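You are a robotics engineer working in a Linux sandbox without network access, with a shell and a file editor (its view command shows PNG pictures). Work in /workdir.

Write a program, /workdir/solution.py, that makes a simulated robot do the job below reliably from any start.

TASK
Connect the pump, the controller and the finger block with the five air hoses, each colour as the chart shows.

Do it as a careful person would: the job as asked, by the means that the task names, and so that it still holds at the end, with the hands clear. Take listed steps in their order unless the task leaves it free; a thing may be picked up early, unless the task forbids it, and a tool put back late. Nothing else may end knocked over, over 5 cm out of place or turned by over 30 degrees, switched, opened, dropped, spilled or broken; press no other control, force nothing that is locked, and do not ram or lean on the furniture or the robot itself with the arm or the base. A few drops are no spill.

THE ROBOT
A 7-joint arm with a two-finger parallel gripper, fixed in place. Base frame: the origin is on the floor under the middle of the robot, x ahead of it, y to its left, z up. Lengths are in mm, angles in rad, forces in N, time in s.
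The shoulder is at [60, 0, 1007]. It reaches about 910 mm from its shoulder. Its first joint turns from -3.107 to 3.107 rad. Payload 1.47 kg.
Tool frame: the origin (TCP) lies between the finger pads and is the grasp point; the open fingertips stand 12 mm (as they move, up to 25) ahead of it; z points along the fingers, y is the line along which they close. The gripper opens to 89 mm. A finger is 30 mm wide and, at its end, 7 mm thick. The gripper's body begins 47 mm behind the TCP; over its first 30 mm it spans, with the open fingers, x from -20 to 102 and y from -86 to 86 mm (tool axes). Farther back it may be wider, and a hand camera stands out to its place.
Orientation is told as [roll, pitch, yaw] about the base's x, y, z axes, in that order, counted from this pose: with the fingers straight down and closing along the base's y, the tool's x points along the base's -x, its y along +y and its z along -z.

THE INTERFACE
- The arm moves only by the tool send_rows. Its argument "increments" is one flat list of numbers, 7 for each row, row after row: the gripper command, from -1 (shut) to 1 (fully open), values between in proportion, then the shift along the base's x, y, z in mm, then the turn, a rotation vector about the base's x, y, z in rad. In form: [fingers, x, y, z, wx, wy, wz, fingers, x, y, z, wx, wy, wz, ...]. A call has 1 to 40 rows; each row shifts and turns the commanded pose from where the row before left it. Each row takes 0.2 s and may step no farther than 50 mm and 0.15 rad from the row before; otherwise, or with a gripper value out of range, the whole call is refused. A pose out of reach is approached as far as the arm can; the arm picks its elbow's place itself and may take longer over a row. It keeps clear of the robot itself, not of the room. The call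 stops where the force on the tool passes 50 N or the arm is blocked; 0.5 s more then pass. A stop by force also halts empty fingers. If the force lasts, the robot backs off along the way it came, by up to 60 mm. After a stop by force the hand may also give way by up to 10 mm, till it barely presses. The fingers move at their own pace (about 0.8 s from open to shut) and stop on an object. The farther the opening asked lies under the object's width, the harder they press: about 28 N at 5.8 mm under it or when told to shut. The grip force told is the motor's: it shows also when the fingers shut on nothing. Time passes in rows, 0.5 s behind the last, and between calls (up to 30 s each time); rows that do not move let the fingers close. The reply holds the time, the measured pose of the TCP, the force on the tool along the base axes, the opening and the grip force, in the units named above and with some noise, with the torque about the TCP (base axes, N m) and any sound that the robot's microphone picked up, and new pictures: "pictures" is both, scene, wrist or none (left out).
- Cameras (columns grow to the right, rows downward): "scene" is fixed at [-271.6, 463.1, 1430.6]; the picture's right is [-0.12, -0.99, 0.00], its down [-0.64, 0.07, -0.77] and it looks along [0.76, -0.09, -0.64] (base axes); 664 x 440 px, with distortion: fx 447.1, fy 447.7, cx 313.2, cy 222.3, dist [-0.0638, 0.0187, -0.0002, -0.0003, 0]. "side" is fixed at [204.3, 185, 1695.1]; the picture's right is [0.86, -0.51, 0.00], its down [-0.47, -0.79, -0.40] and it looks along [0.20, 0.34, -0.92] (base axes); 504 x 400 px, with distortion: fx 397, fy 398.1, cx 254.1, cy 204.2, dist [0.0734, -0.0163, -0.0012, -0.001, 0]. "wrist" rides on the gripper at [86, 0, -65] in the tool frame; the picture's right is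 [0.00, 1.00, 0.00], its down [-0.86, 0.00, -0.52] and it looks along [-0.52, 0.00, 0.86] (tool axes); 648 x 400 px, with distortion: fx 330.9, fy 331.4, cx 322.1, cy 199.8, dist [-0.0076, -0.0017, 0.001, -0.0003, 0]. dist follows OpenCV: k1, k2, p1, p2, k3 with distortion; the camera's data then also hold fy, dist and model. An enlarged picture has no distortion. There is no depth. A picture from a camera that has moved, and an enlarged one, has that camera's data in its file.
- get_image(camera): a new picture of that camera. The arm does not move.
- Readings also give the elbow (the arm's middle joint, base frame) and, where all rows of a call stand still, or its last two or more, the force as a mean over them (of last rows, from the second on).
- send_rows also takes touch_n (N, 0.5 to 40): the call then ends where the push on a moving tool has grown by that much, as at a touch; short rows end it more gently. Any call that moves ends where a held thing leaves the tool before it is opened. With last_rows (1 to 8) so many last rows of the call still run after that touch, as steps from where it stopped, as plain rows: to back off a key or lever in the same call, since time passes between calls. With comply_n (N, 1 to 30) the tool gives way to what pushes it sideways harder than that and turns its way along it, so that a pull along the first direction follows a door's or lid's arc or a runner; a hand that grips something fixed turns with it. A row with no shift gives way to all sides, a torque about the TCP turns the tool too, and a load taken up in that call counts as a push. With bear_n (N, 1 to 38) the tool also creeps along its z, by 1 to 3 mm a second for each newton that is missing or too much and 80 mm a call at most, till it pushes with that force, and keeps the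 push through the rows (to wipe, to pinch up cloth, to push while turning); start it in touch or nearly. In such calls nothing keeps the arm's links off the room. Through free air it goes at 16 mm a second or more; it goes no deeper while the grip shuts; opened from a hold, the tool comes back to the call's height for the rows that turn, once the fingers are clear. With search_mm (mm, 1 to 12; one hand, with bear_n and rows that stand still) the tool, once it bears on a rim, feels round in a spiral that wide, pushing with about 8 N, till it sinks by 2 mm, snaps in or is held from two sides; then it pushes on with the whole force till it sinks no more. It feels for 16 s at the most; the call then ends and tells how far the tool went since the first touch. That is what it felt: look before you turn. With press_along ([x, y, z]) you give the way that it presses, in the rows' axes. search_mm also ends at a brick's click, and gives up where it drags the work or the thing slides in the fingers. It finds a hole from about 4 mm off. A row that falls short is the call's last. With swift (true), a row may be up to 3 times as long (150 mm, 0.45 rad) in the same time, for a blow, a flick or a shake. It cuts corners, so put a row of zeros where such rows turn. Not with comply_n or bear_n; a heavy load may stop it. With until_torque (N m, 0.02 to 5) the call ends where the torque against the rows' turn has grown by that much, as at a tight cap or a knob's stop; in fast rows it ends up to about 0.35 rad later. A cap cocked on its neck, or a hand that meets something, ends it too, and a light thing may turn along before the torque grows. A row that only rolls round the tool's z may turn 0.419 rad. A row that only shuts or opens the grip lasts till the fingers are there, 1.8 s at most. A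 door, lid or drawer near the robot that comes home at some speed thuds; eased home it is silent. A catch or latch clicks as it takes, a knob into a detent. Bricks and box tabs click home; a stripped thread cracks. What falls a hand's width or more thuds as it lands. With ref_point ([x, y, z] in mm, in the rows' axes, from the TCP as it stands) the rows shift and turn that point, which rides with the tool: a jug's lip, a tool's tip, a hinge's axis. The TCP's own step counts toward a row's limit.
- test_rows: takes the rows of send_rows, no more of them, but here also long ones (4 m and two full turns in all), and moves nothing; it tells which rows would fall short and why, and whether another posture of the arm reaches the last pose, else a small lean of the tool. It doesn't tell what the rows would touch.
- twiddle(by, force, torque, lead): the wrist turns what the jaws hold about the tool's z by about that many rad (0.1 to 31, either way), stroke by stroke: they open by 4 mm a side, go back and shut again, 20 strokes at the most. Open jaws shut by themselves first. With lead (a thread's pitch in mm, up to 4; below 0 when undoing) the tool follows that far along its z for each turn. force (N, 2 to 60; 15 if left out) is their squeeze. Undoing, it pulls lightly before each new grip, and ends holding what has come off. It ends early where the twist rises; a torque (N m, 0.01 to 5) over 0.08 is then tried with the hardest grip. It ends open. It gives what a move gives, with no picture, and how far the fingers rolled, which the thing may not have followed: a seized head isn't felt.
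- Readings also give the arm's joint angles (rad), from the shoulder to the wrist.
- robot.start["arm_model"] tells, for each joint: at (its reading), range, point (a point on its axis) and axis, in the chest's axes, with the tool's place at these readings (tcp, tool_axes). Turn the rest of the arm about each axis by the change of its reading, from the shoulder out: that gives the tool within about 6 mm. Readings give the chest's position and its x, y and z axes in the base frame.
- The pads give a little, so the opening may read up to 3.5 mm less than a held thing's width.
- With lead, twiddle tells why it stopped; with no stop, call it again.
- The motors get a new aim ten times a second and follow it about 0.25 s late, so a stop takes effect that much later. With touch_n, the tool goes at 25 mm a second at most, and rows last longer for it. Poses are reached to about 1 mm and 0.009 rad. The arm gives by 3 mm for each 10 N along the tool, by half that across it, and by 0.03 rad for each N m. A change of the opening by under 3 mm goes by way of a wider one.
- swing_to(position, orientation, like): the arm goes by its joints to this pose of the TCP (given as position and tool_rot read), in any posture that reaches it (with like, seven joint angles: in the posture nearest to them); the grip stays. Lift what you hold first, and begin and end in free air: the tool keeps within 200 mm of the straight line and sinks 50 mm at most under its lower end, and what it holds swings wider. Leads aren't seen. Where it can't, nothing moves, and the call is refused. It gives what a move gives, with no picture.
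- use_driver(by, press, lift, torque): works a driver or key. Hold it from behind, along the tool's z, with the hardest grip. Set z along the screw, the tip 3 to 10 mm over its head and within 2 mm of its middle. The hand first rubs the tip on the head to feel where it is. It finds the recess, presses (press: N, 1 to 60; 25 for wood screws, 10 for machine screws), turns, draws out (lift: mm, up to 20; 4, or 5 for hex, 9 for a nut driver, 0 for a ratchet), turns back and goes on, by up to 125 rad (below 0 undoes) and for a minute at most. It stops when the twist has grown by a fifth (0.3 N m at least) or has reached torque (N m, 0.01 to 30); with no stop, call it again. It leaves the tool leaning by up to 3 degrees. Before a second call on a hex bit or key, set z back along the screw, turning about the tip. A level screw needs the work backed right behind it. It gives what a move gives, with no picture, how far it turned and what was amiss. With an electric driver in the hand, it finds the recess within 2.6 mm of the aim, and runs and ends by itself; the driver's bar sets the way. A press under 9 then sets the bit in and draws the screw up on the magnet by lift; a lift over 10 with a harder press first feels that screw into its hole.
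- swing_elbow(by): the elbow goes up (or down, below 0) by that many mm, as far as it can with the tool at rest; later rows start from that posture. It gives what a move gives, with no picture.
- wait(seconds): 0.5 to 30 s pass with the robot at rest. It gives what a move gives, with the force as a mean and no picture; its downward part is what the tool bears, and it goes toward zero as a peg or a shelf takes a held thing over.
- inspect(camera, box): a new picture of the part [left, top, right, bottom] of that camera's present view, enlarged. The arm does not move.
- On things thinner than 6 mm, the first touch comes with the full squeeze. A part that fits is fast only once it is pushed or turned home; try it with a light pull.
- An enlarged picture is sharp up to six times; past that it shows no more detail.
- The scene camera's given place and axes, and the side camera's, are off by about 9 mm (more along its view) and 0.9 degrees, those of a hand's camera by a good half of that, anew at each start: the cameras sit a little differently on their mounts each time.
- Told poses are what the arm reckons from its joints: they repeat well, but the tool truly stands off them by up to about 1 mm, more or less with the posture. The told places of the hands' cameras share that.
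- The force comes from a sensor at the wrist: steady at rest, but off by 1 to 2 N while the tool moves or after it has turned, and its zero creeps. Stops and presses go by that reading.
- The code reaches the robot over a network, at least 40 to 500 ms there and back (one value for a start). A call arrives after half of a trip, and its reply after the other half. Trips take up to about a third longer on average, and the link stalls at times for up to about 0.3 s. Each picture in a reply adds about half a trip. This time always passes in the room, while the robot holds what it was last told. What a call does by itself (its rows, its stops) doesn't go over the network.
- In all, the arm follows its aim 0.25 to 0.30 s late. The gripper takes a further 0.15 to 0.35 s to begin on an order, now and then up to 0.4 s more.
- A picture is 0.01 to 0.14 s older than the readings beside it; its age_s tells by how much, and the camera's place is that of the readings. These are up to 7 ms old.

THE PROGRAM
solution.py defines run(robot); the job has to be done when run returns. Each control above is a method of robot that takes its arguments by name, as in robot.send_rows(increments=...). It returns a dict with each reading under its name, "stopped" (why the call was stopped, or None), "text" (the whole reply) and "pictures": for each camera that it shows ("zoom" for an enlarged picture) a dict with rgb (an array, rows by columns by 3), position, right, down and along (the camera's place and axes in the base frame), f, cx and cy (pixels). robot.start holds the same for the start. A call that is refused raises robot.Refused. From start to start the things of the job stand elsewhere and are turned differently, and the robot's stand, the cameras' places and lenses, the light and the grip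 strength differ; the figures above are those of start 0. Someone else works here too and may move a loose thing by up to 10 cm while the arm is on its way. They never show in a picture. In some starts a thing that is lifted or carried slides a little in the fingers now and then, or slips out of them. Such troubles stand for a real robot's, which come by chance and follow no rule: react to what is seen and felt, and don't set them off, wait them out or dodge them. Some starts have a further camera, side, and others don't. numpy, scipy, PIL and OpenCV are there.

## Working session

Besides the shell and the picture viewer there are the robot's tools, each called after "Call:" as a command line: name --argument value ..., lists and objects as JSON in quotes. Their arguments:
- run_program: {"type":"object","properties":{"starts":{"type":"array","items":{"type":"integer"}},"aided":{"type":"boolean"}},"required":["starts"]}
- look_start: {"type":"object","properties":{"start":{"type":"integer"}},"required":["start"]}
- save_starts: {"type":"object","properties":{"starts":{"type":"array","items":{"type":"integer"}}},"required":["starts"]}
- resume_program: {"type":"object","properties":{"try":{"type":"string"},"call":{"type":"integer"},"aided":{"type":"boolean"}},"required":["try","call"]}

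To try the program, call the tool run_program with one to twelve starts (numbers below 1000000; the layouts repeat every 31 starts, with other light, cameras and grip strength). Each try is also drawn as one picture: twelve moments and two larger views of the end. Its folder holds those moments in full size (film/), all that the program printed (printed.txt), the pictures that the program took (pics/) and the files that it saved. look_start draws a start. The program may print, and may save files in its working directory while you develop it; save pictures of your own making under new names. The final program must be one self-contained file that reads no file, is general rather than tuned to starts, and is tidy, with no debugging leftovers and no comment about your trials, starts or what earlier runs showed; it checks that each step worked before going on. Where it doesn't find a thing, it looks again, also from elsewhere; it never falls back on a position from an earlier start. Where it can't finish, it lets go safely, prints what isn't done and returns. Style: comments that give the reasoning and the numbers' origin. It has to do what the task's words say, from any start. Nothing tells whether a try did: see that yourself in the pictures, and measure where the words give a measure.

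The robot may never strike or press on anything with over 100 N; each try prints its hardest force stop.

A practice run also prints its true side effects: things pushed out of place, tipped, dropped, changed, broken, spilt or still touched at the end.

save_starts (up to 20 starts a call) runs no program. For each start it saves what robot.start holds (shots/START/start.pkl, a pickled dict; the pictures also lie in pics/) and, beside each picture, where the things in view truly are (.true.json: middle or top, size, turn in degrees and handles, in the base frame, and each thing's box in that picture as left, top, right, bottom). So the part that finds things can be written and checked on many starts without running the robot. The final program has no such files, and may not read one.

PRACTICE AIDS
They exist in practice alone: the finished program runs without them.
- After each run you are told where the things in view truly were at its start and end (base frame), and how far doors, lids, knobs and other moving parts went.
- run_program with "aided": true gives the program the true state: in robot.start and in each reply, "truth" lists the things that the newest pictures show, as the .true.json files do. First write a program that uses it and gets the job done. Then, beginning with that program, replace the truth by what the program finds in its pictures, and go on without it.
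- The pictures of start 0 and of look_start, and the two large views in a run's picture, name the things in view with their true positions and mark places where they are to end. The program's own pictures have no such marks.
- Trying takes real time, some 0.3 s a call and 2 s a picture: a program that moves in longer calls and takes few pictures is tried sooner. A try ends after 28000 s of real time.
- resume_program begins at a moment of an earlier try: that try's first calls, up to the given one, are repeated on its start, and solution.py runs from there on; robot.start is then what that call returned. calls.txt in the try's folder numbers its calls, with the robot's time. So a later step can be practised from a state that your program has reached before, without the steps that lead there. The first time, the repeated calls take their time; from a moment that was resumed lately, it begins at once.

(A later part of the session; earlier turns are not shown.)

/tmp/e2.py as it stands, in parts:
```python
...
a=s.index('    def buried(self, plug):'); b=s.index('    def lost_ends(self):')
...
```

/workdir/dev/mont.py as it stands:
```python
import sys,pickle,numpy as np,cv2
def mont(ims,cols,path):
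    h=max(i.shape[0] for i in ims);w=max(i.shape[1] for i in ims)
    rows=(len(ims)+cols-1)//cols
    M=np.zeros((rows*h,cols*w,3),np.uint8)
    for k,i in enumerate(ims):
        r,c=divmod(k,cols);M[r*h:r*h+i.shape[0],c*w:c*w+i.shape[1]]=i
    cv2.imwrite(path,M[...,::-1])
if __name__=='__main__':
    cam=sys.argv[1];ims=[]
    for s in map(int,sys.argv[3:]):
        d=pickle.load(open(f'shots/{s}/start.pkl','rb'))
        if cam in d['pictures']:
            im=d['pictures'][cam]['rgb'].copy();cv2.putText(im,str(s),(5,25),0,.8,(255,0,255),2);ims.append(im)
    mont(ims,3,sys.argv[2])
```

Call:
run_program --starts '[244,271,305,269,214,216,219,223,225,227,229,232]'

```text
start 244: the program ran to its end; ended at 746 s after 321 calls; force stops 0; side effects: none; picture: runs/048_start244/film.png
truly, at the start (base frame, mm): red air hose middle [326.0, 344.0, 743.0]; red hose plug middle [416.0, 447.0, 746.0], turned -51.0 degrees; red hose plug middle [445.0, 411.0, 746.0], turned -51.0 degrees; yellow air hose middle [208.0, 362.0, 743.0]; yellow hose plug middle [309.0, 456.0, 746.0], turned -57.0 degrees; yellow hose plug middle [334.0, 417.0, 746.0], turned -57.0 degrees; blue air hose middle [456.0, 143.0, 744.0]; blue hose plug middle [583.0, 181.0, 747.0], turned -86.0 degrees; blue hose plug middle [593.0, 162.0, 746.0], turned -73.0 degrees; green air hose middle [413.0, 253.0, 743.0]; green hose plug middle [464.0, 380.0, 746.0], turned -31.0 degrees; green hose plug middle [504.0, 356.0, 746.0], turned -31.0 degrees; white air hose middle [487.0, 207.0, 744.0]; white hose plug middle [590.0, 301.0, 746.0], turned -56.0 degrees; white hose plug middle [612.0, 260.0, 746.0], turned -56.0 degrees
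truly, at the end (base frame, mm): red air hose middle [351.0, 405.0, 760.0]; red hose plug middle [383.0, 555.0, 785.0], turned -45.0 degrees; red hose plug middle [481.0, 457.0, 784.0], turned -45.0 degrees; yellow air hose middle [361.0, 393.0, 763.0]; yellow hose plug middle [414.0, 524.0, 785.0], turned -45.0 degrees; yellow hose plug middle [511.0, 427.0, 785.0], turned -45.0 degrees; blue air hose middle [543.0, 220.0, 765.0]; blue hose plug middle [546.0, 392.0, 785.0], turned -45.0 degrees; blue hose plug middle [699.0, 239.0, 784.0], turned -45.0 degrees; green air hose middle [556.0, 206.0, 766.0]; green hose plug middle [576.0, 362.0, 785.0], turned -45.0 degrees; green hose plug middle [728.0, 210.0, 785.0], turned -46.0 degrees; white air hose middle [538.0, 212.0, 762.0]; white hose plug middle [605.0, 333.0, 785.0], turned -46.0 degrees; white hose plug middle [669.0, 269.0, 785.0], turned -46.0 degrees; hose chart middle [732.0, 549.0, 956.0], turned -45.0 degrees
A plug slipped out of the fingers and has to be picked up again.
All ten plugs are in their ports.

start 271: the program ran to its end; ended at 710 s after 324 calls; force stops 0; side effects: none; picture: runs/048_start271/film.png
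truly, at the start (base frame, mm): red air hose middle [212.0, 405.0, 744.0]; red hose plug middle [333.0, 468.0, 746.0], turned -72.0 degrees; red hose plug middle [349.0, 424.0, 746.0], turned -71.0 degrees; yellow air hose middle [214.0, 418.0, 746.0]; yellow hose plug middle [231.0, 553.0, 746.0], turned -16.0 degrees; yellow hose plug middle [274.0, 542.0, 747.0], turned -23.0 degrees; blue air hose middle [471.0, 186.0, 743.0]; blue hose plug middle [565.0, 287.0, 746.0], turned -53.0 degrees; blue hose plug middle [593.0, 250.0, 746.0], turned -53.0 degrees; green air hose middle [325.0, 347.0, 743.0]; green hose plug middle [435.0, 430.0, 746.0], turned -63.0 degrees; green hose plug middle [456.0, 389.0, 746.0], turned -63.0 degrees; white air hose middle [408.0, 248.0, 743.0]; white hose plug middle [492.0, 356.0, 746.0], turned -47.0 degrees; white hose plug middle [523.0, 322.0, 746.0], turned -47.0 degrees
truly, at the end (base frame, mm): red air hose middle [278.0, 491.0, 763.0]; red hose plug middle [410.0, 528.0, 785.0], turned -46.0 degrees; red hose plug middle [312.0, 626.0, 785.0], turned -45.0 degrees; yellow air hose middle [294.0, 458.0, 764.0]; yellow hose plug middle [343.0, 595.0, 785.0], turned -46.0 degrees; yellow hose plug middle [440.0, 498.0, 785.0], turned -46.0 degrees; blue air hose middle [463.0, 297.0, 767.0]; blue hose plug middle [475.0, 463.0, 785.0], turned -45.0 degrees; blue hose plug middle [628.0, 310.0, 785.0], turned -46.0 degrees; green air hose middle [495.0, 267.0, 766.0]; green hose plug middle [505.0, 433.0, 785.0], turned -45.0 degrees; green hose plug middle [658.0, 280.0, 785.0], turned -45.0 degrees; white air hose middle [465.0, 287.0, 760.0]; white hose plug middle [535.0, 403.0, 785.0], turned -45.0 degrees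; white hose plug middle [598.0, 340.0, 784.0], turned -46.0 degrees; vent riser middle [91.0, 727.0, 775.0], turned -45.0 degrees
A plug slipped out of the fingers and has to be picked up again.
All ten plugs are in their ports.

start 305: the program ran to its end; ended at 1043 s after 421 calls; force stops 0; side effects: none; picture: runs/048_start305/film.png
truly, at the start (base frame, mm): red air hose middle [214.0, 482.0, 746.0]; red hose plug middle [327.0, 539.0, 747.0], turned 124.0 degrees; red hose plug middle [351.0, 504.0, 748.0], turned 95.0 degrees; yellow air hose middle [289.0, 484.0, 744.0]; yellow hose plug middle [309.0, 623.0, 746.0], turned -18.0 degrees; yellow hose plug middle [366.0, 598.0, 746.0], turned -21.0 degrees; blue air hose middle [499.0, 221.0, 743.0]; blue hose plug middle [577.0, 335.0, 746.0], turned -44.0 degrees; blue hose plug middle [610.0, 302.0, 746.0], turned -44.0 degrees; green air hose middle [302.0, 388.0, 744.0]; green hose plug middle [392.0, 477.0, 747.0], turned -58.0 degrees; green hose plug middle [419.0, 470.0, 746.0], turned -49.0 degrees; white air hose middle [464.0, 324.0, 743.0]; white hose plug middle [544.0, 435.0, 746.0], turned -45.0 degrees; white hose plug middle [576.0, 403.0, 746.0], turned -45.0 degrees
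truly, at the end (base frame, mm): red air hose middle [273.0, 565.0, 768.0]; red hose plug middle [312.0, 697.0, 784.0], turned 135.0 degrees; red hose plug middle [410.0, 598.0, 785.0], turned 135.0 degrees; yellow air hose middle [335.0, 505.0, 763.0]; yellow hose plug middle [343.0, 665.0, 785.0], turned -45.0 degrees; yellow hose plug middle [440.0, 568.0, 785.0], turned -44.0 degrees; blue air hose middle [460.0, 372.0, 767.0]; blue hose plug middle [475.0, 533.0, 785.0], turned -46.0 degrees; blue hose plug middle [628.0, 381.0, 785.0], turned -46.0 degrees; green air hose middle [476.0, 381.0, 766.0]; green hose plug middle [505.0, 504.0, 785.0], turned -46.0 degrees; green hose plug middle [658.0, 351.0, 785.0], turned -46.0 degrees; white air hose middle [473.0, 348.0, 761.0]; white hose plug middle [535.0, 474.0, 785.0], turned -45.0 degrees; white hose plug middle [599.0, 410.0, 785.0], turned -45.0 degrees; hose chart middle [625.0, 687.0, 956.0], turned -52.0 degrees
All ten plugs are in their ports.

start 269: the program ran to its end; ended at 1029 s after 457 calls; force stops 0; side effects: none; picture: runs/048_start269/film.png
truly, at the start (base frame, mm): red air hose middle [326.0, -6.0, 745.0]; red hose plug middle [461.0, 55.0, 752.0], turned -75.0 degrees; red hose plug middle [457.0, -29.0, 747.0], turned -81.0 degrees; yellow air hose middle [394.0, 69.0, 743.0]; yellow hose plug middle [527.0, 100.0, 746.0], turned -84.0 degrees; yellow hose plug middle [532.0, 55.0, 746.0], turned -84.0 degrees; blue air hose middle [356.0, -299.0, 743.0]; blue hose plug middle [471.0, -223.0, 746.0], turned -66.0 degrees; blue hose plug middle [490.0, -265.0, 746.0], turned -66.0 degrees; green air hose middle [395.0, -18.0, 746.0]; green hose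 plug middle [533.0, 7.0, 746.0], turned -86.0 degrees; green hose plug middle [527.0, -62.0, 746.0], turned -101.0 degrees; white air hose middle [415.0, -93.0, 748.0]; white hose plug middle [550.0, -114.0, 746.0], turned -105.0 degrees; white hose plug middle [540.0, -146.0, 747.0], turned -106.0 degrees
truly, at the end (base frame, mm): red air hose middle [471.0, 83.0, 770.0]; red hose plug middle [563.0, 221.0, 785.0], turned -87.0 degrees; red hose plug middle [562.0, 83.0, 786.0], turned -89.0 degrees; yellow air hose middle [433.0, 117.0, 760.0]; yellow hose plug middle [563.0, 178.0, 784.0], turned -90.0 degrees; yellow hose plug middle [563.0, 41.0, 784.0], turned -90.0 degrees; blue air hose middle [462.0, -99.0, 768.0]; blue hose plug middle [563.0, -9.0, 785.0], turned -89.0 degrees; blue hose plug middle [563.0, -224.0, 785.0], turned -92.0 degrees; green air hose middle [471.0, -110.0, 767.0]; green hose plug middle [563.0, -50.0, 785.0], turned -91.0 degrees; green hose plug middle [563.0, -266.0, 785.0], turned -94.0 degrees; white air hose middle [472.0, -101.0, 763.0]; white hose plug middle [563.0, -94.0, 785.0], turned -87.0 degrees; white hose plug middle [563.0, -183.0, 784.0], turned -89.0 degrees; hose chart middle [813.0, -56.0, 956.0], turned -94.0 degrees
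A plug slipped out of the fingers and has to be picked up again.
A plug slipped out of the fingers and has to be picked up again.
All ten plugs are in their ports.

start 214: the program ran to its end; ended at 781 s after 329 calls; force stops 0; side effects: none; picture: runs/048_start214/film.png
truly, at the start (base frame, mm): red air hose middle [192.0, 457.0, 747.0]; red hose plug middle [328.0, 492.0, 747.0], turned -81.0 degrees; red hose plug middle [325.0, 431.0, 747.0], turned -92.0 degrees; yellow air hose middle [186.0, 410.0, 745.0]; yellow hose plug middle [230.0, 541.0, 746.0], turned -23.0 degrees; yellow hose plug middle [284.0, 507.0, 747.0], turned -43.0 degrees; blue air hose middle [552.0, 150.0, 743.0]; blue hose plug middle [604.0, 278.0, 746.0], turned -32.0 degrees; blue hose plug middle [643.0, 254.0, 746.0], turned -32.0 degrees; green air hose middle [274.0, 390.0, 743.0]; green hose plug middle [402.0, 439.0, 746.0], turned -75.0 degrees; green hose plug middle [412.0, 395.0, 746.0], turned -79.0 degrees; white air hose middle [402.0, 233.0, 743.0]; white hose plug middle [449.0, 362.0, 746.0], turned -29.0 degrees; white hose plug middle [489.0, 340.0, 746.0], turned -29.0 degrees; hose chart middle [672.0, 582.0, 956.0], turned -38.0 degrees
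truly, at the end (base frame, mm): red air hose middle [282.0, 475.0, 763.0]; red hose plug middle [312.0, 626.0, 785.0], turned -45.0 degrees; red hose plug middle [410.0, 528.0, 785.0], turned -46.0 degrees; yellow air hose middle [294.0, 458.0, 763.0]; yellow hose plug middle [343.0, 595.0, 785.0], turned -46.0 degrees; yellow hose plug middle [440.0, 498.0, 784.0], turned -46.0 degrees; blue air hose middle [484.0, 285.0, 764.0]; blue hose plug middle [475.0, 462.0, 784.0], turned -44.0 degrees; blue hose plug middle [628.0, 310.0, 784.0], turned -45.0 degrees; green air hose middle [500.0, 285.0, 767.0]; green hose plug middle [657.0, 281.0, 785.0], turned -47.0 degrees; green hose plug middle [505.0, 433.0, 785.0], turned -45.0 degrees; white air hose middle [474.0, 277.0, 760.0]; white hose plug middle [535.0, 403.0, 785.0], turned -45.0 degrees; white hose plug middle [598.0, 340.0, 785.0], turned -45.0 degrees; vent riser middle [91.0, 727.0, 775.0], turned -45.0 degrees
All ten plugs are in their ports.

start 216: the program ran to its end; ended at 606 s after 278 calls; force stops 0; side effects: none; picture: runs/048_start216/film.png
truly, at the start (base frame, mm): red air hose middle [267.0, 350.0, 743.0]; red hose plug middle [359.0, 451.0, 746.0], turned -52.0 degrees; red hose plug middle [388.0, 415.0, 746.0], turned -52.0 degrees; yellow air hose middle [179.0, 547.0, 743.0]; yellow hose plug middle [307.0, 598.0, 746.0], turned -78.0 degrees; yellow hose plug middle [317.0, 553.0, 746.0], turned -78.0 degrees; blue air hose middle [529.0, 101.0, 743.0]; blue hose plug middle [556.0, 236.0, 746.0], turned -21.0 degrees; blue hose plug middle [599.0, 219.0, 746.0], turned -21.0 degrees; green air hose middle [409.0, 260.0, 743.0]; green hose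 plug middle [449.0, 391.0, 746.0], turned -26.0 degrees; green hose plug middle [491.0, 371.0, 746.0], turned -26.0 degrees; white air hose middle [501.0, 196.0, 743.0]; white hose plug middle [532.0, 329.0, 746.0], turned -23.0 degrees; white hose plug middle [574.0, 312.0, 746.0], turned -23.0 degrees
truly, at the end (base frame, mm): red air hose middle [315.0, 439.0, 762.0]; red hose plug middle [347.0, 590.0, 785.0], turned -45.0 degrees; red hose plug middle [446.0, 492.0, 785.0], turned -45.0 degrees; yellow air hose middle [325.0, 428.0, 763.0]; yellow hose plug middle [379.0, 559.0, 785.0], turned -44.0 degrees; yellow hose plug middle [475.0, 463.0, 784.0], turned -45.0 degrees; blue air hose middle [508.0, 255.0, 766.0]; blue hose plug middle [511.0, 427.0, 785.0], turned -44.0 degrees; blue hose plug middle [663.0, 275.0, 785.0], turned -45.0 degrees; green air hose middle [521.0, 241.0, 767.0]; green hose plug middle [540.0, 397.0, 785.0], turned -45.0 degrees; green hose plug middle [693.0, 245.0, 785.0], turned -46.0 degrees; white air hose middle [504.0, 246.0, 761.0]; white hose plug middle [570.0, 368.0, 785.0], turned -45.0 degrees; white hose plug middle [634.0, 304.0, 785.0], turned -44.0 degrees; vent riser middle [126.0, 692.0, 775.0], turned -45.0 degrees
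A plug slipped out of the fingers and has to be picked up again.
A plug slipped out of the fingers and has to be picked up again.
A plug slipped out of the fingers and has to be picked up again.
All ten plugs are in their ports.

start 219: the program ran to its end; ended at 853 s after 320 calls; force stops 0; side effects: none; picture: runs/048_start219/film.png
truly, at the start (base frame, mm): red air hose middle [234.0, 342.0, 744.0]; red hose plug middle [346.0, 419.0, 746.0], turned -65.0 degrees; red hose plug middle [367.0, 377.0, 746.0], turned -66.0 degrees; yellow air hose middle [169.0, 381.0, 744.0]; yellow hose plug middle [236.0, 502.0, 746.0], turned -39.0 degrees; yellow hose plug middle [270.0, 472.0, 746.0], turned -38.0 degrees; blue air hose middle [526.0, 84.0, 743.0]; blue hose plug middle [591.0, 205.0, 746.0], turned -38.0 degrees; blue hose plug middle [628.0, 176.0, 746.0], turned -38.0 degrees; green air hose middle [336.0, 237.0, 743.0]; green hose plug middle [420.0, 345.0, 746.0], turned -47.0 degrees; green hose plug middle [452.0, 312.0, 746.0], turned -47.0 degrees; white air hose middle [427.0, 180.0, 743.0]; white hose plug middle [496.0, 298.0, 746.0], turned -40.0 degrees; white hose plug middle [531.0, 269.0, 746.0], turned -40.0 degrees; hose chart middle [629.0, 543.0, 956.0], turned -53.0 degrees
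truly, at the end (base frame, mm): red air hose middle [265.0, 417.0, 761.0]; red hose plug middle [312.0, 555.0, 784.0], turned -45.0 degrees; red hose plug middle [410.0, 457.0, 785.0], turned -45.0 degrees; yellow air hose middle [299.0, 382.0, 764.0]; yellow hose plug middle [343.0, 524.0, 785.0], turned -45.0 degrees; yellow hose plug middle [440.0, 427.0, 785.0], turned -47.0 degrees; blue air hose middle [469.0, 222.0, 765.0]; blue hose plug middle [476.0, 391.0, 784.0], turned -43.0 degrees; blue hose plug middle [628.0, 239.0, 785.0], turned -46.0 degrees; green air hose middle [493.0, 198.0, 767.0]; green hose plug middle [505.0, 362.0, 785.0], turned -45.0 degrees; green hose plug middle [658.0, 209.0, 785.0], turned -45.0 degrees; white air hose middle [474.0, 211.0, 769.0]; white hose plug middle [535.0, 332.0, 785.0], turned -45.0 degrees; white hose plug middle [598.0, 269.0, 785.0], turned -45.0 degrees; vent riser middle [91.0, 656.0, 775.0], turned -45.0 degrees
All ten plugs are in their ports.

start 223: the program ran to its end; ended at 645 s after 300 calls; force stops 0; side effects: none; picture: runs/048_start223/film.png
truly, at the start (base frame, mm): red air hose middle [193.0, 362.0, 743.0]; red hose plug middle [297.0, 452.0, 746.0], turned -58.0 degrees; red hose plug middle [321.0, 413.0, 746.0], turned -58.0 degrees; yellow air hose middle [171.0, 479.0, 743.0]; yellow hose plug middle [245.0, 595.0, 746.0], turned -42.0 degrees; yellow hose plug middle [279.0, 564.0, 746.0], turned -42.0 degrees; blue air hose middle [441.0, 97.0, 743.0]; blue hose plug middle [505.0, 219.0, 746.0], turned -37.0 degrees; blue hose plug middle [541.0, 192.0, 746.0], turned -37.0 degrees; green air hose middle [301.0, 338.0, 743.0]; green hose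 plug middle [374.0, 458.0, 746.0], turned -54.0 degrees; green hose plug middle [401.0, 420.0, 746.0], turned -54.0 degrees; white air hose middle [426.0, 206.0, 743.0]; white hose plug middle [480.0, 332.0, 746.0], turned -33.0 degrees; white hose plug middle [519.0, 307.0, 746.0], turned -33.0 degrees; vent riser middle [55.0, 692.0, 775.0], turned -45.0 degrees
truly, at the end (base frame, mm): red air hose middle [244.0, 440.0, 764.0]; red hose plug middle [277.0, 591.0, 785.0], turned -45.0 degrees; red hose plug middle [375.0, 492.0, 785.0], turned -45.0 degrees; yellow air hose middle [254.0, 429.0, 764.0]; yellow hose plug middle [308.0, 559.0, 785.0], turned -45.0 degrees; yellow hose plug middle [404.0, 463.0, 785.0], turned -46.0 degrees; blue air hose middle [451.0, 250.0, 763.0]; blue hose plug middle [440.0, 427.0, 785.0], turned -44.0 degrees; blue hose plug middle [593.0, 275.0, 785.0], turned -45.0 degrees; green air hose middle [469.0, 248.0, 767.0]; green hose plug middle [622.0, 245.0, 785.0], turned -47.0 degrees; green hose plug middle [470.0, 397.0, 785.0], turned -44.0 degrees; white air hose middle [432.0, 248.0, 760.0]; white hose plug middle [499.0, 368.0, 784.0], turned -46.0 degrees; white hose plug middle [563.0, 304.0, 784.0], turned -45.0 degrees; vent riser middle [55.0, 692.0, 775.0], turned -45.0 degrees
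A plug slipped out of the fingers and has to be picked up again.
A plug slipped out of the fingers and has to be picked up again.
A plug slipped out of the fingers and has to be picked up again.
All ten plugs are in their ports.

start 225: the program ran to its end; ended at 564 s after 262 calls; force stops 0; side effects: none; picture: runs/048_start225/film.png
truly, at the start (base frame, mm): red air hose middle [260.0, 277.0, 746.0]; red hose plug middle [298.0, 404.0, 748.0], turned 169.0 degrees; red hose plug middle [334.0, 389.0, 746.0], turned 142.0 degrees; yellow air hose middle [151.0, 421.0, 743.0]; yellow hose plug middle [244.0, 523.0, 746.0], turned -52.0 degrees; yellow hose plug middle [272.0, 486.0, 746.0], turned -52.0 degrees; blue air hose middle [543.0, 88.0, 743.0]; blue hose plug middle [604.0, 212.0, 746.0], turned -36.0 degrees; blue hose plug middle [641.0, 185.0, 746.0], turned -36.0 degrees; green air hose middle [351.0, 259.0, 744.0]; green hose plug middle [444.0, 373.0, 746.0], turned -46.0 degrees; green hose plug middle [462.0, 322.0, 746.0], turned -42.0 degrees; white air hose middle [342.0, 190.0, 743.0]; white hose plug middle [402.0, 315.0, 746.0], turned -37.0 degrees; white hose plug middle [442.0, 284.0, 746.0], turned -37.0 degrees; vent riser middle [91.0, 656.0, 775.0], turned -45.0 degrees
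truly, at the end (base frame, mm): red air hose middle [276.0, 421.0, 769.0]; red hose plug middle [312.0, 555.0, 785.0], turned 135.0 degrees; red hose plug middle [410.0, 457.0, 785.0], turned 134.0 degrees; yellow air hose middle [299.0, 382.0, 763.0]; yellow hose plug middle [343.0, 524.0, 785.0], turned -45.0 degrees; yellow hose plug middle [440.0, 427.0, 784.0], turned -46.0 degrees; blue air hose middle [493.0, 213.0, 765.0]; blue hose plug middle [476.0, 391.0, 785.0], turned -43.0 degrees; blue hose plug middle [628.0, 239.0, 785.0], turned -45.0 degrees; green air hose middle [481.0, 218.0, 771.0]; green hose plug middle [505.0, 362.0, 785.0], turned -45.0 degrees; green hose plug middle [657.0, 210.0, 785.0], turned -48.0 degrees; white air hose middle [492.0, 207.0, 767.0]; white hose plug middle [534.0, 333.0, 785.0], turned -47.0 degrees; white hose plug middle [598.0, 269.0, 785.0], turned -45.0 degrees; vent riser middle [91.0, 656.0, 775.0], turned -45.0 degrees
All ten plugs are in their ports.

start 227: the program ran to its end; ended at 664 s after 309 calls; force stops 0; side effects: none; picture: runs/048_start227/film.png
truly, at the start (base frame, mm): red air hose middle [264.0, 351.0, 744.0]; red hose plug middle [366.0, 441.0, 746.0], turned -61.0 degrees; red hose plug middle [390.0, 408.0, 746.0], turned -55.0 degrees; yellow air hose middle [210.0, 358.0, 744.0]; yellow hose plug middle [251.0, 489.0, 746.0], turned -25.0 degrees; yellow hose plug middle [282.0, 473.0, 747.0], turned -20.0 degrees; blue air hose middle [520.0, 131.0, 743.0]; blue hose plug middle [598.0, 245.0, 746.0], turned -44.0 degrees; blue hose plug middle [631.0, 213.0, 746.0], turned -44.0 degrees; green air hose middle [335.0, 316.0, 743.0]; green hose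 plug middle [440.0, 404.0, 746.0], turned -60.0 degrees; green hose plug middle [463.0, 364.0, 746.0], turned -60.0 degrees; white air hose middle [456.0, 177.0, 743.0]; white hose plug middle [525.0, 296.0, 746.0], turned -39.0 degrees; white hose plug middle [561.0, 267.0, 746.0], turned -39.0 degrees; finger core middle [45.0, 618.0, 767.0], turned -45.0 degrees
truly, at the end (base frame, mm): red air hose middle [314.0, 455.0, 764.0]; red hose plug middle [445.0, 492.0, 785.0], turned -46.0 degrees; red hose plug middle [347.0, 590.0, 785.0], turned -44.0 degrees; yellow air hose middle [330.0, 423.0, 763.0]; yellow hose plug middle [378.0, 559.0, 785.0], turned -45.0 degrees; yellow hose plug middle [475.0, 463.0, 785.0], turned -45.0 degrees; blue air hose middle [520.0, 250.0, 764.0]; blue hose plug middle [511.0, 427.0, 785.0], turned -44.0 degrees; blue hose plug middle [663.0, 275.0, 785.0], turned -45.0 degrees; green air hose middle [535.0, 250.0, 768.0]; green hose plug middle [693.0, 245.0, 785.0], turned -47.0 degrees; green hose plug middle [540.0, 398.0, 785.0], turned -45.0 degrees; white air hose middle [514.0, 237.0, 760.0]; white hose plug middle [570.0, 367.0, 785.0], turned -45.0 degrees; white hose plug middle [633.0, 304.0, 785.0], turned -46.0 degrees; hose chart middle [682.0, 553.0, 956.0], turned -45.0 degrees
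All ten plugs are in their ports.

start 229: the program ran to its end; ended at 690 s after 312 calls; force stops 0; side effects: none; picture: runs/048_start229/film.png
truly, at the start (base frame, mm): red air hose middle [235.0, 383.0, 743.0]; red hose plug middle [332.0, 479.0, 746.0], turned -55.0 degrees; red hose plug middle [358.0, 442.0, 746.0], turned -55.0 degrees; yellow air hose middle [120.0, 455.0, 743.0]; yellow hose plug middle [245.0, 513.0, 746.0], turned -75.0 degrees; yellow hose plug middle [257.0, 468.0, 746.0], turned -75.0 degrees; blue air hose middle [408.0, 174.0, 744.0]; blue hose plug middle [540.0, 210.0, 746.0], turned -85.0 degrees; blue hose plug middle [544.0, 179.0, 747.0], turned -79.0 degrees; green air hose middle [308.0, 304.0, 743.0]; green hose plug middle [383.0, 419.0, 746.0], turned -43.0 degrees; green hose plug middle [417.0, 387.0, 746.0], turned -43.0 degrees; white air hose middle [393.0, 162.0, 747.0]; white hose plug middle [381.0, 301.0, 746.0], turned 1.0 degrees; white hose plug middle [439.0, 290.0, 747.0], turned -7.0 degrees; hose chart middle [630.0, 589.0, 956.0], turned -43.0 degrees
truly, at the end (base frame, mm): red air hose middle [243.0, 441.0, 763.0]; red hose plug middle [277.0, 591.0, 785.0], turned -45.0 degrees; red hose plug middle [375.0, 492.0, 784.0], turned -45.0 degrees; yellow air hose middle [255.0, 427.0, 762.0]; yellow hose plug middle [308.0, 559.0, 785.0], turned -45.0 degrees; yellow hose plug middle [404.0, 463.0, 784.0], turned -45.0 degrees; blue air hose middle [444.0, 257.0, 773.0]; blue hose plug middle [440.0, 427.0, 784.0], turned -53.0 degrees; blue hose plug middle [593.0, 274.0, 785.0], turned -45.0 degrees; green air hose middle [455.0, 234.0, 771.0]; green hose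 plug middle [470.0, 397.0, 785.0], turned -44.0 degrees; green hose plug middle [622.0, 245.0, 785.0], turned -45.0 degrees; white air hose middle [425.0, 263.0, 762.0]; white hose plug middle [500.0, 368.0, 785.0], turned -44.0 degrees; white hose plug middle [563.0, 304.0, 785.0], turned -45.0 degrees; vent riser middle [55.0, 692.0, 775.0], turned -45.0 degrees
A plug slipped out of the fingers and has to be picked up again.
All ten plugs are in their ports.

start 232: the program ran to its end; ended at 555 s after 254 calls; force stops 0; side effects: none; picture: runs/048_start232/film.png
truly, at the start (base frame, mm): red air hose middle [229.0, 411.0, 743.0]; red hose plug middle [280.0, 539.0, 746.0], turned -31.0 degrees; red hose plug middle [319.0, 515.0, 746.0], turned -31.0 degrees; yellow air hose middle [90.0, 538.0, 743.0]; yellow hose plug middle [195.0, 627.0, 746.0], turned -60.0 degrees; yellow hose plug middle [219.0, 587.0, 746.0], turned -60.0 degrees; blue air hose middle [411.0, 196.0, 743.0]; blue hose plug middle [507.0, 295.0, 746.0], turned -54.0 degrees; blue hose plug middle [534.0, 258.0, 746.0], turned -54.0 degrees; green air hose middle [301.0, 324.0, 743.0]; green hose plug middle [375.0, 439.0, 746.0], turned -42.0 degrees; green hose plug middle [409.0, 408.0, 746.0], turned -42.0 degrees; white air hose middle [290.0, 223.0, 743.0]; white hose plug middle [368.0, 337.0, 746.0], turned -44.0 degrees; white hose plug middle [401.0, 305.0, 746.0], turned -44.0 degrees; finger core middle [-61.0, 653.0, 767.0], turned -45.0 degrees
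truly, at the end (base frame, mm): red air hose middle [205.0, 478.0, 765.0]; red hose plug middle [241.0, 626.0, 785.0], turned -44.0 degrees; red hose plug middle [340.0, 528.0, 785.0], turned -45.0 degrees; yellow air hose middle [219.0, 464.0, 764.0]; yellow hose plug middle [272.0, 595.0, 785.0], turned -45.0 degrees; yellow hose plug middle [369.0, 498.0, 784.0], turned -46.0 degrees; blue air hose middle [403.0, 290.0, 764.0]; blue hose plug middle [405.0, 462.0, 784.0], turned -44.0 degrees; blue hose plug middle [557.0, 310.0, 784.0], turned -45.0 degrees; green air hose middle [415.0, 276.0, 765.0]; green hose plug middle [434.0, 433.0, 785.0], turned -45.0 degrees; green hose plug middle [587.0, 280.0, 784.0], turned -45.0 degrees; white air hose middle [398.0, 282.0, 761.0]; white hose plug middle [464.0, 403.0, 784.0], turned -45.0 degrees; white hose plug middle [528.0, 339.0, 785.0], turned -45.0 degrees; vent riser middle [20.0, 727.0, 775.0], turned -45.0 degrees
All ten plugs are in their ports.
```

```bash
cd /workdir/dev; cat t77.py; (ulimit -v 3000000; timeout 100 python3 t77.py 048); ls ../runs/048_start229/film; ls ../runs/048_start229/pics | grep zoom.png | tail -10 | tr '\n' ' '; cd ..; cmp solution.py dev/final_f.py && cmp solution.py runs/048_start229/solution.py && echo same; grep -c slipped runs/048_*/printed.txt
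```

```text
from off import *
ims=[]
for d in sorted(glob.glob(f'/workdir/runs/{sys.argv[1]}_start*')):
    run=os.path.basename(d); c=calib(run); g=[x for x in groups(run,c)][-1]
    S=sights(run,c,g[:4]); chart=[0,1,0,1,3,2,4,4,3,2]
    seen=[depth_in_port(S,chart[p],p) is not None for p in range(10)]
    calls=open(d+'/calls.txt').read()
    print(run,'seated',sum(seen),'inspects',calls.count('inspect'),open(d+'/printed.txt').read().strip().replace('\n',' | '))
    im=mosaic(S,-50,540,426/590,h=45,f1=-270); cv2.putText(im,run[-3:],(3,im.shape[0]-6),0,.6,(255,0,255),2); ims.append(im)
mont(ims,3,'/workdir/dev/v/a.png')
048_start214 seated 10 inspects 22 All ten plugs are in their ports.
048_start216 seated 10 inspects 20 A plug slipped out of the fingers and has to be picked up again. | A plug slipped out of the fingers and has to be picked up again. | A plug slipped out of the fingers and has to be picked up again. | All ten plugs are in their ports.
048_start219 seated 10 inspects 20 All ten plugs are in their ports.
048_start223 seated 10 inspects 22 A plug slipped out of the fingers and has to be picked up again. | A plug slipped out of the fingers and has to be picked up again. | A plug slipped out of the fingers and has to be picked up again. | All ten plugs are in their ports.
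048_start225 seated 10 inspects 20 All ten plugs are in their ports.
048_start227 seated 10 inspects 31 All ten plugs are in their ports.
048_start229 seated 10 inspects 22 A plug slipped out of the fingers and has to be picked up again. | All ten plugs are in their ports.
048_start232 seated 10 inspects 21 All ten plugs are in their ports.
048_start244 seated 10 inspects 31 A plug slipped out of the fingers and has to be picked up again. | All ten plugs are in their ports.
048_start269 seated 10 inspects 31 A plug slipped out of the fingers and has to be picked up again. | A plug slipped out of the fingers and has to be picked up again. | All ten plugs are in their ports.
048_start271 seated 10 inspects 21 A plug slipped out of the fingers and has to be picked up again. | All ten plugs are in their ports.
048_start305 seated 10 inspects 32 All ten plugs are in their ports.
00_0s.png
01_42s.png
02_67s.png
03_100s.png
04_132s.png
05_172s.png
06_235s.png
07_293s.png
08_364s.png
09_451s.png
10_560s.png
11_690s.png
336_zoom.png 338_zoom.png 340_zoom.png 342_zoom.png 344_zoom.png 346_zoom.png 348_zoom.png 350_zoom.png 352_zoom.png 354_zoom.png same
runs/048_start214/printed.txt:0
runs/048_start216/printed.txt:3
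runs/048_start219/printed.txt:0
runs/048_start223/printed.txt:3
runs/048_start225/printed.txt:0
runs/048_start227/printed.txt:0
runs/048_start229/printed.txt:1
runs/048_start232/printed.txt:0
runs/048_start244/printed.txt:1
runs/048_start269/printed.txt:2
runs/048_start271/printed.txt:1
runs/048_start305/printed.txt:0
```

View /workdir/dev/v/a.png

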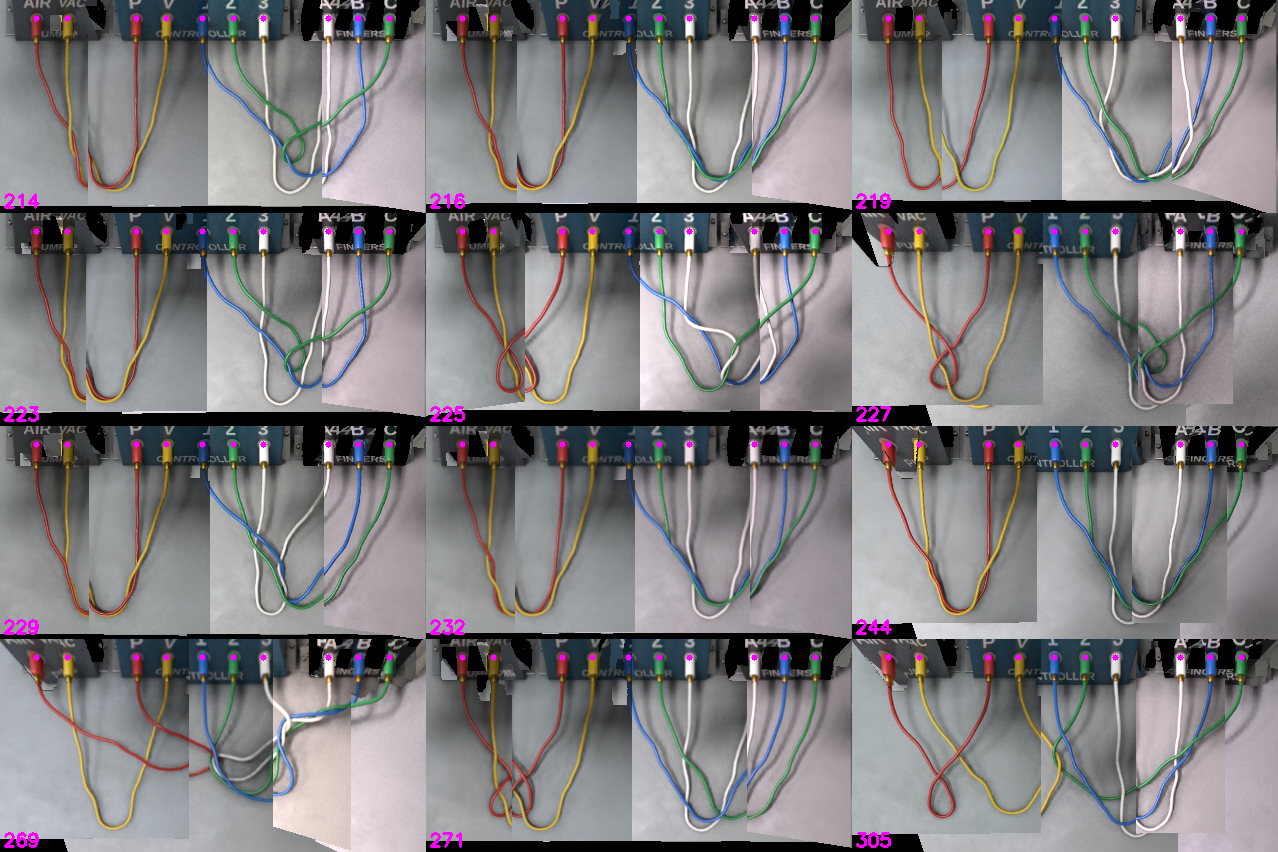

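```bash
cd /workdir/dev; timeout 60 python3 - <<'E'
import cv2,glob
from mont import mont
ims=[]
for r in ('229','269'):
    for f in sorted(glob.glob(f'/workdir/runs/048_start{r}/pics/*_zoom.png'))[-10:]:
        im=cv2.imread(f)[...,::-1]; h,w=im.shape[:2]; im=cv2.resize(im[:,w//2-h//2:w//2+h//2],(256,256)).copy()
        cv2.putText(im,r+' '+f.split('/')[-1][:3],(3,18),0,.6,(255,0,255),2); ims.append(im)
mont(ims,5,'/workdir/dev/v/a.png')
E
cd ..; grep -n -i -E "trial|start [0-9]|earlier run|debug|todo|open\(" solution.py; ls
```

```text
dev
pics
runs
shots
solution.py
start0
```

View /workdir/dev/v/a.png

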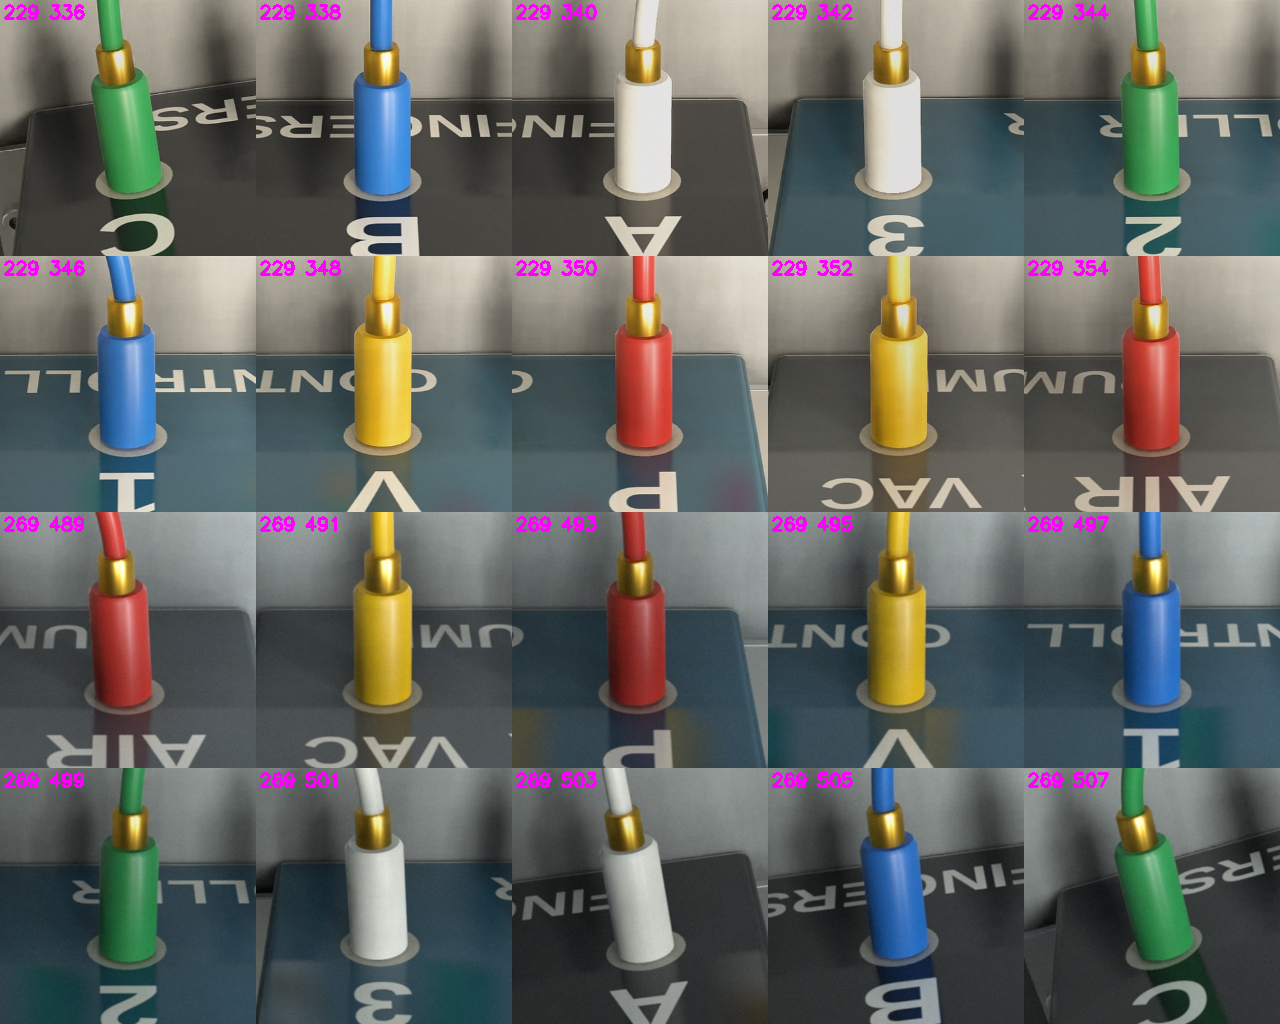

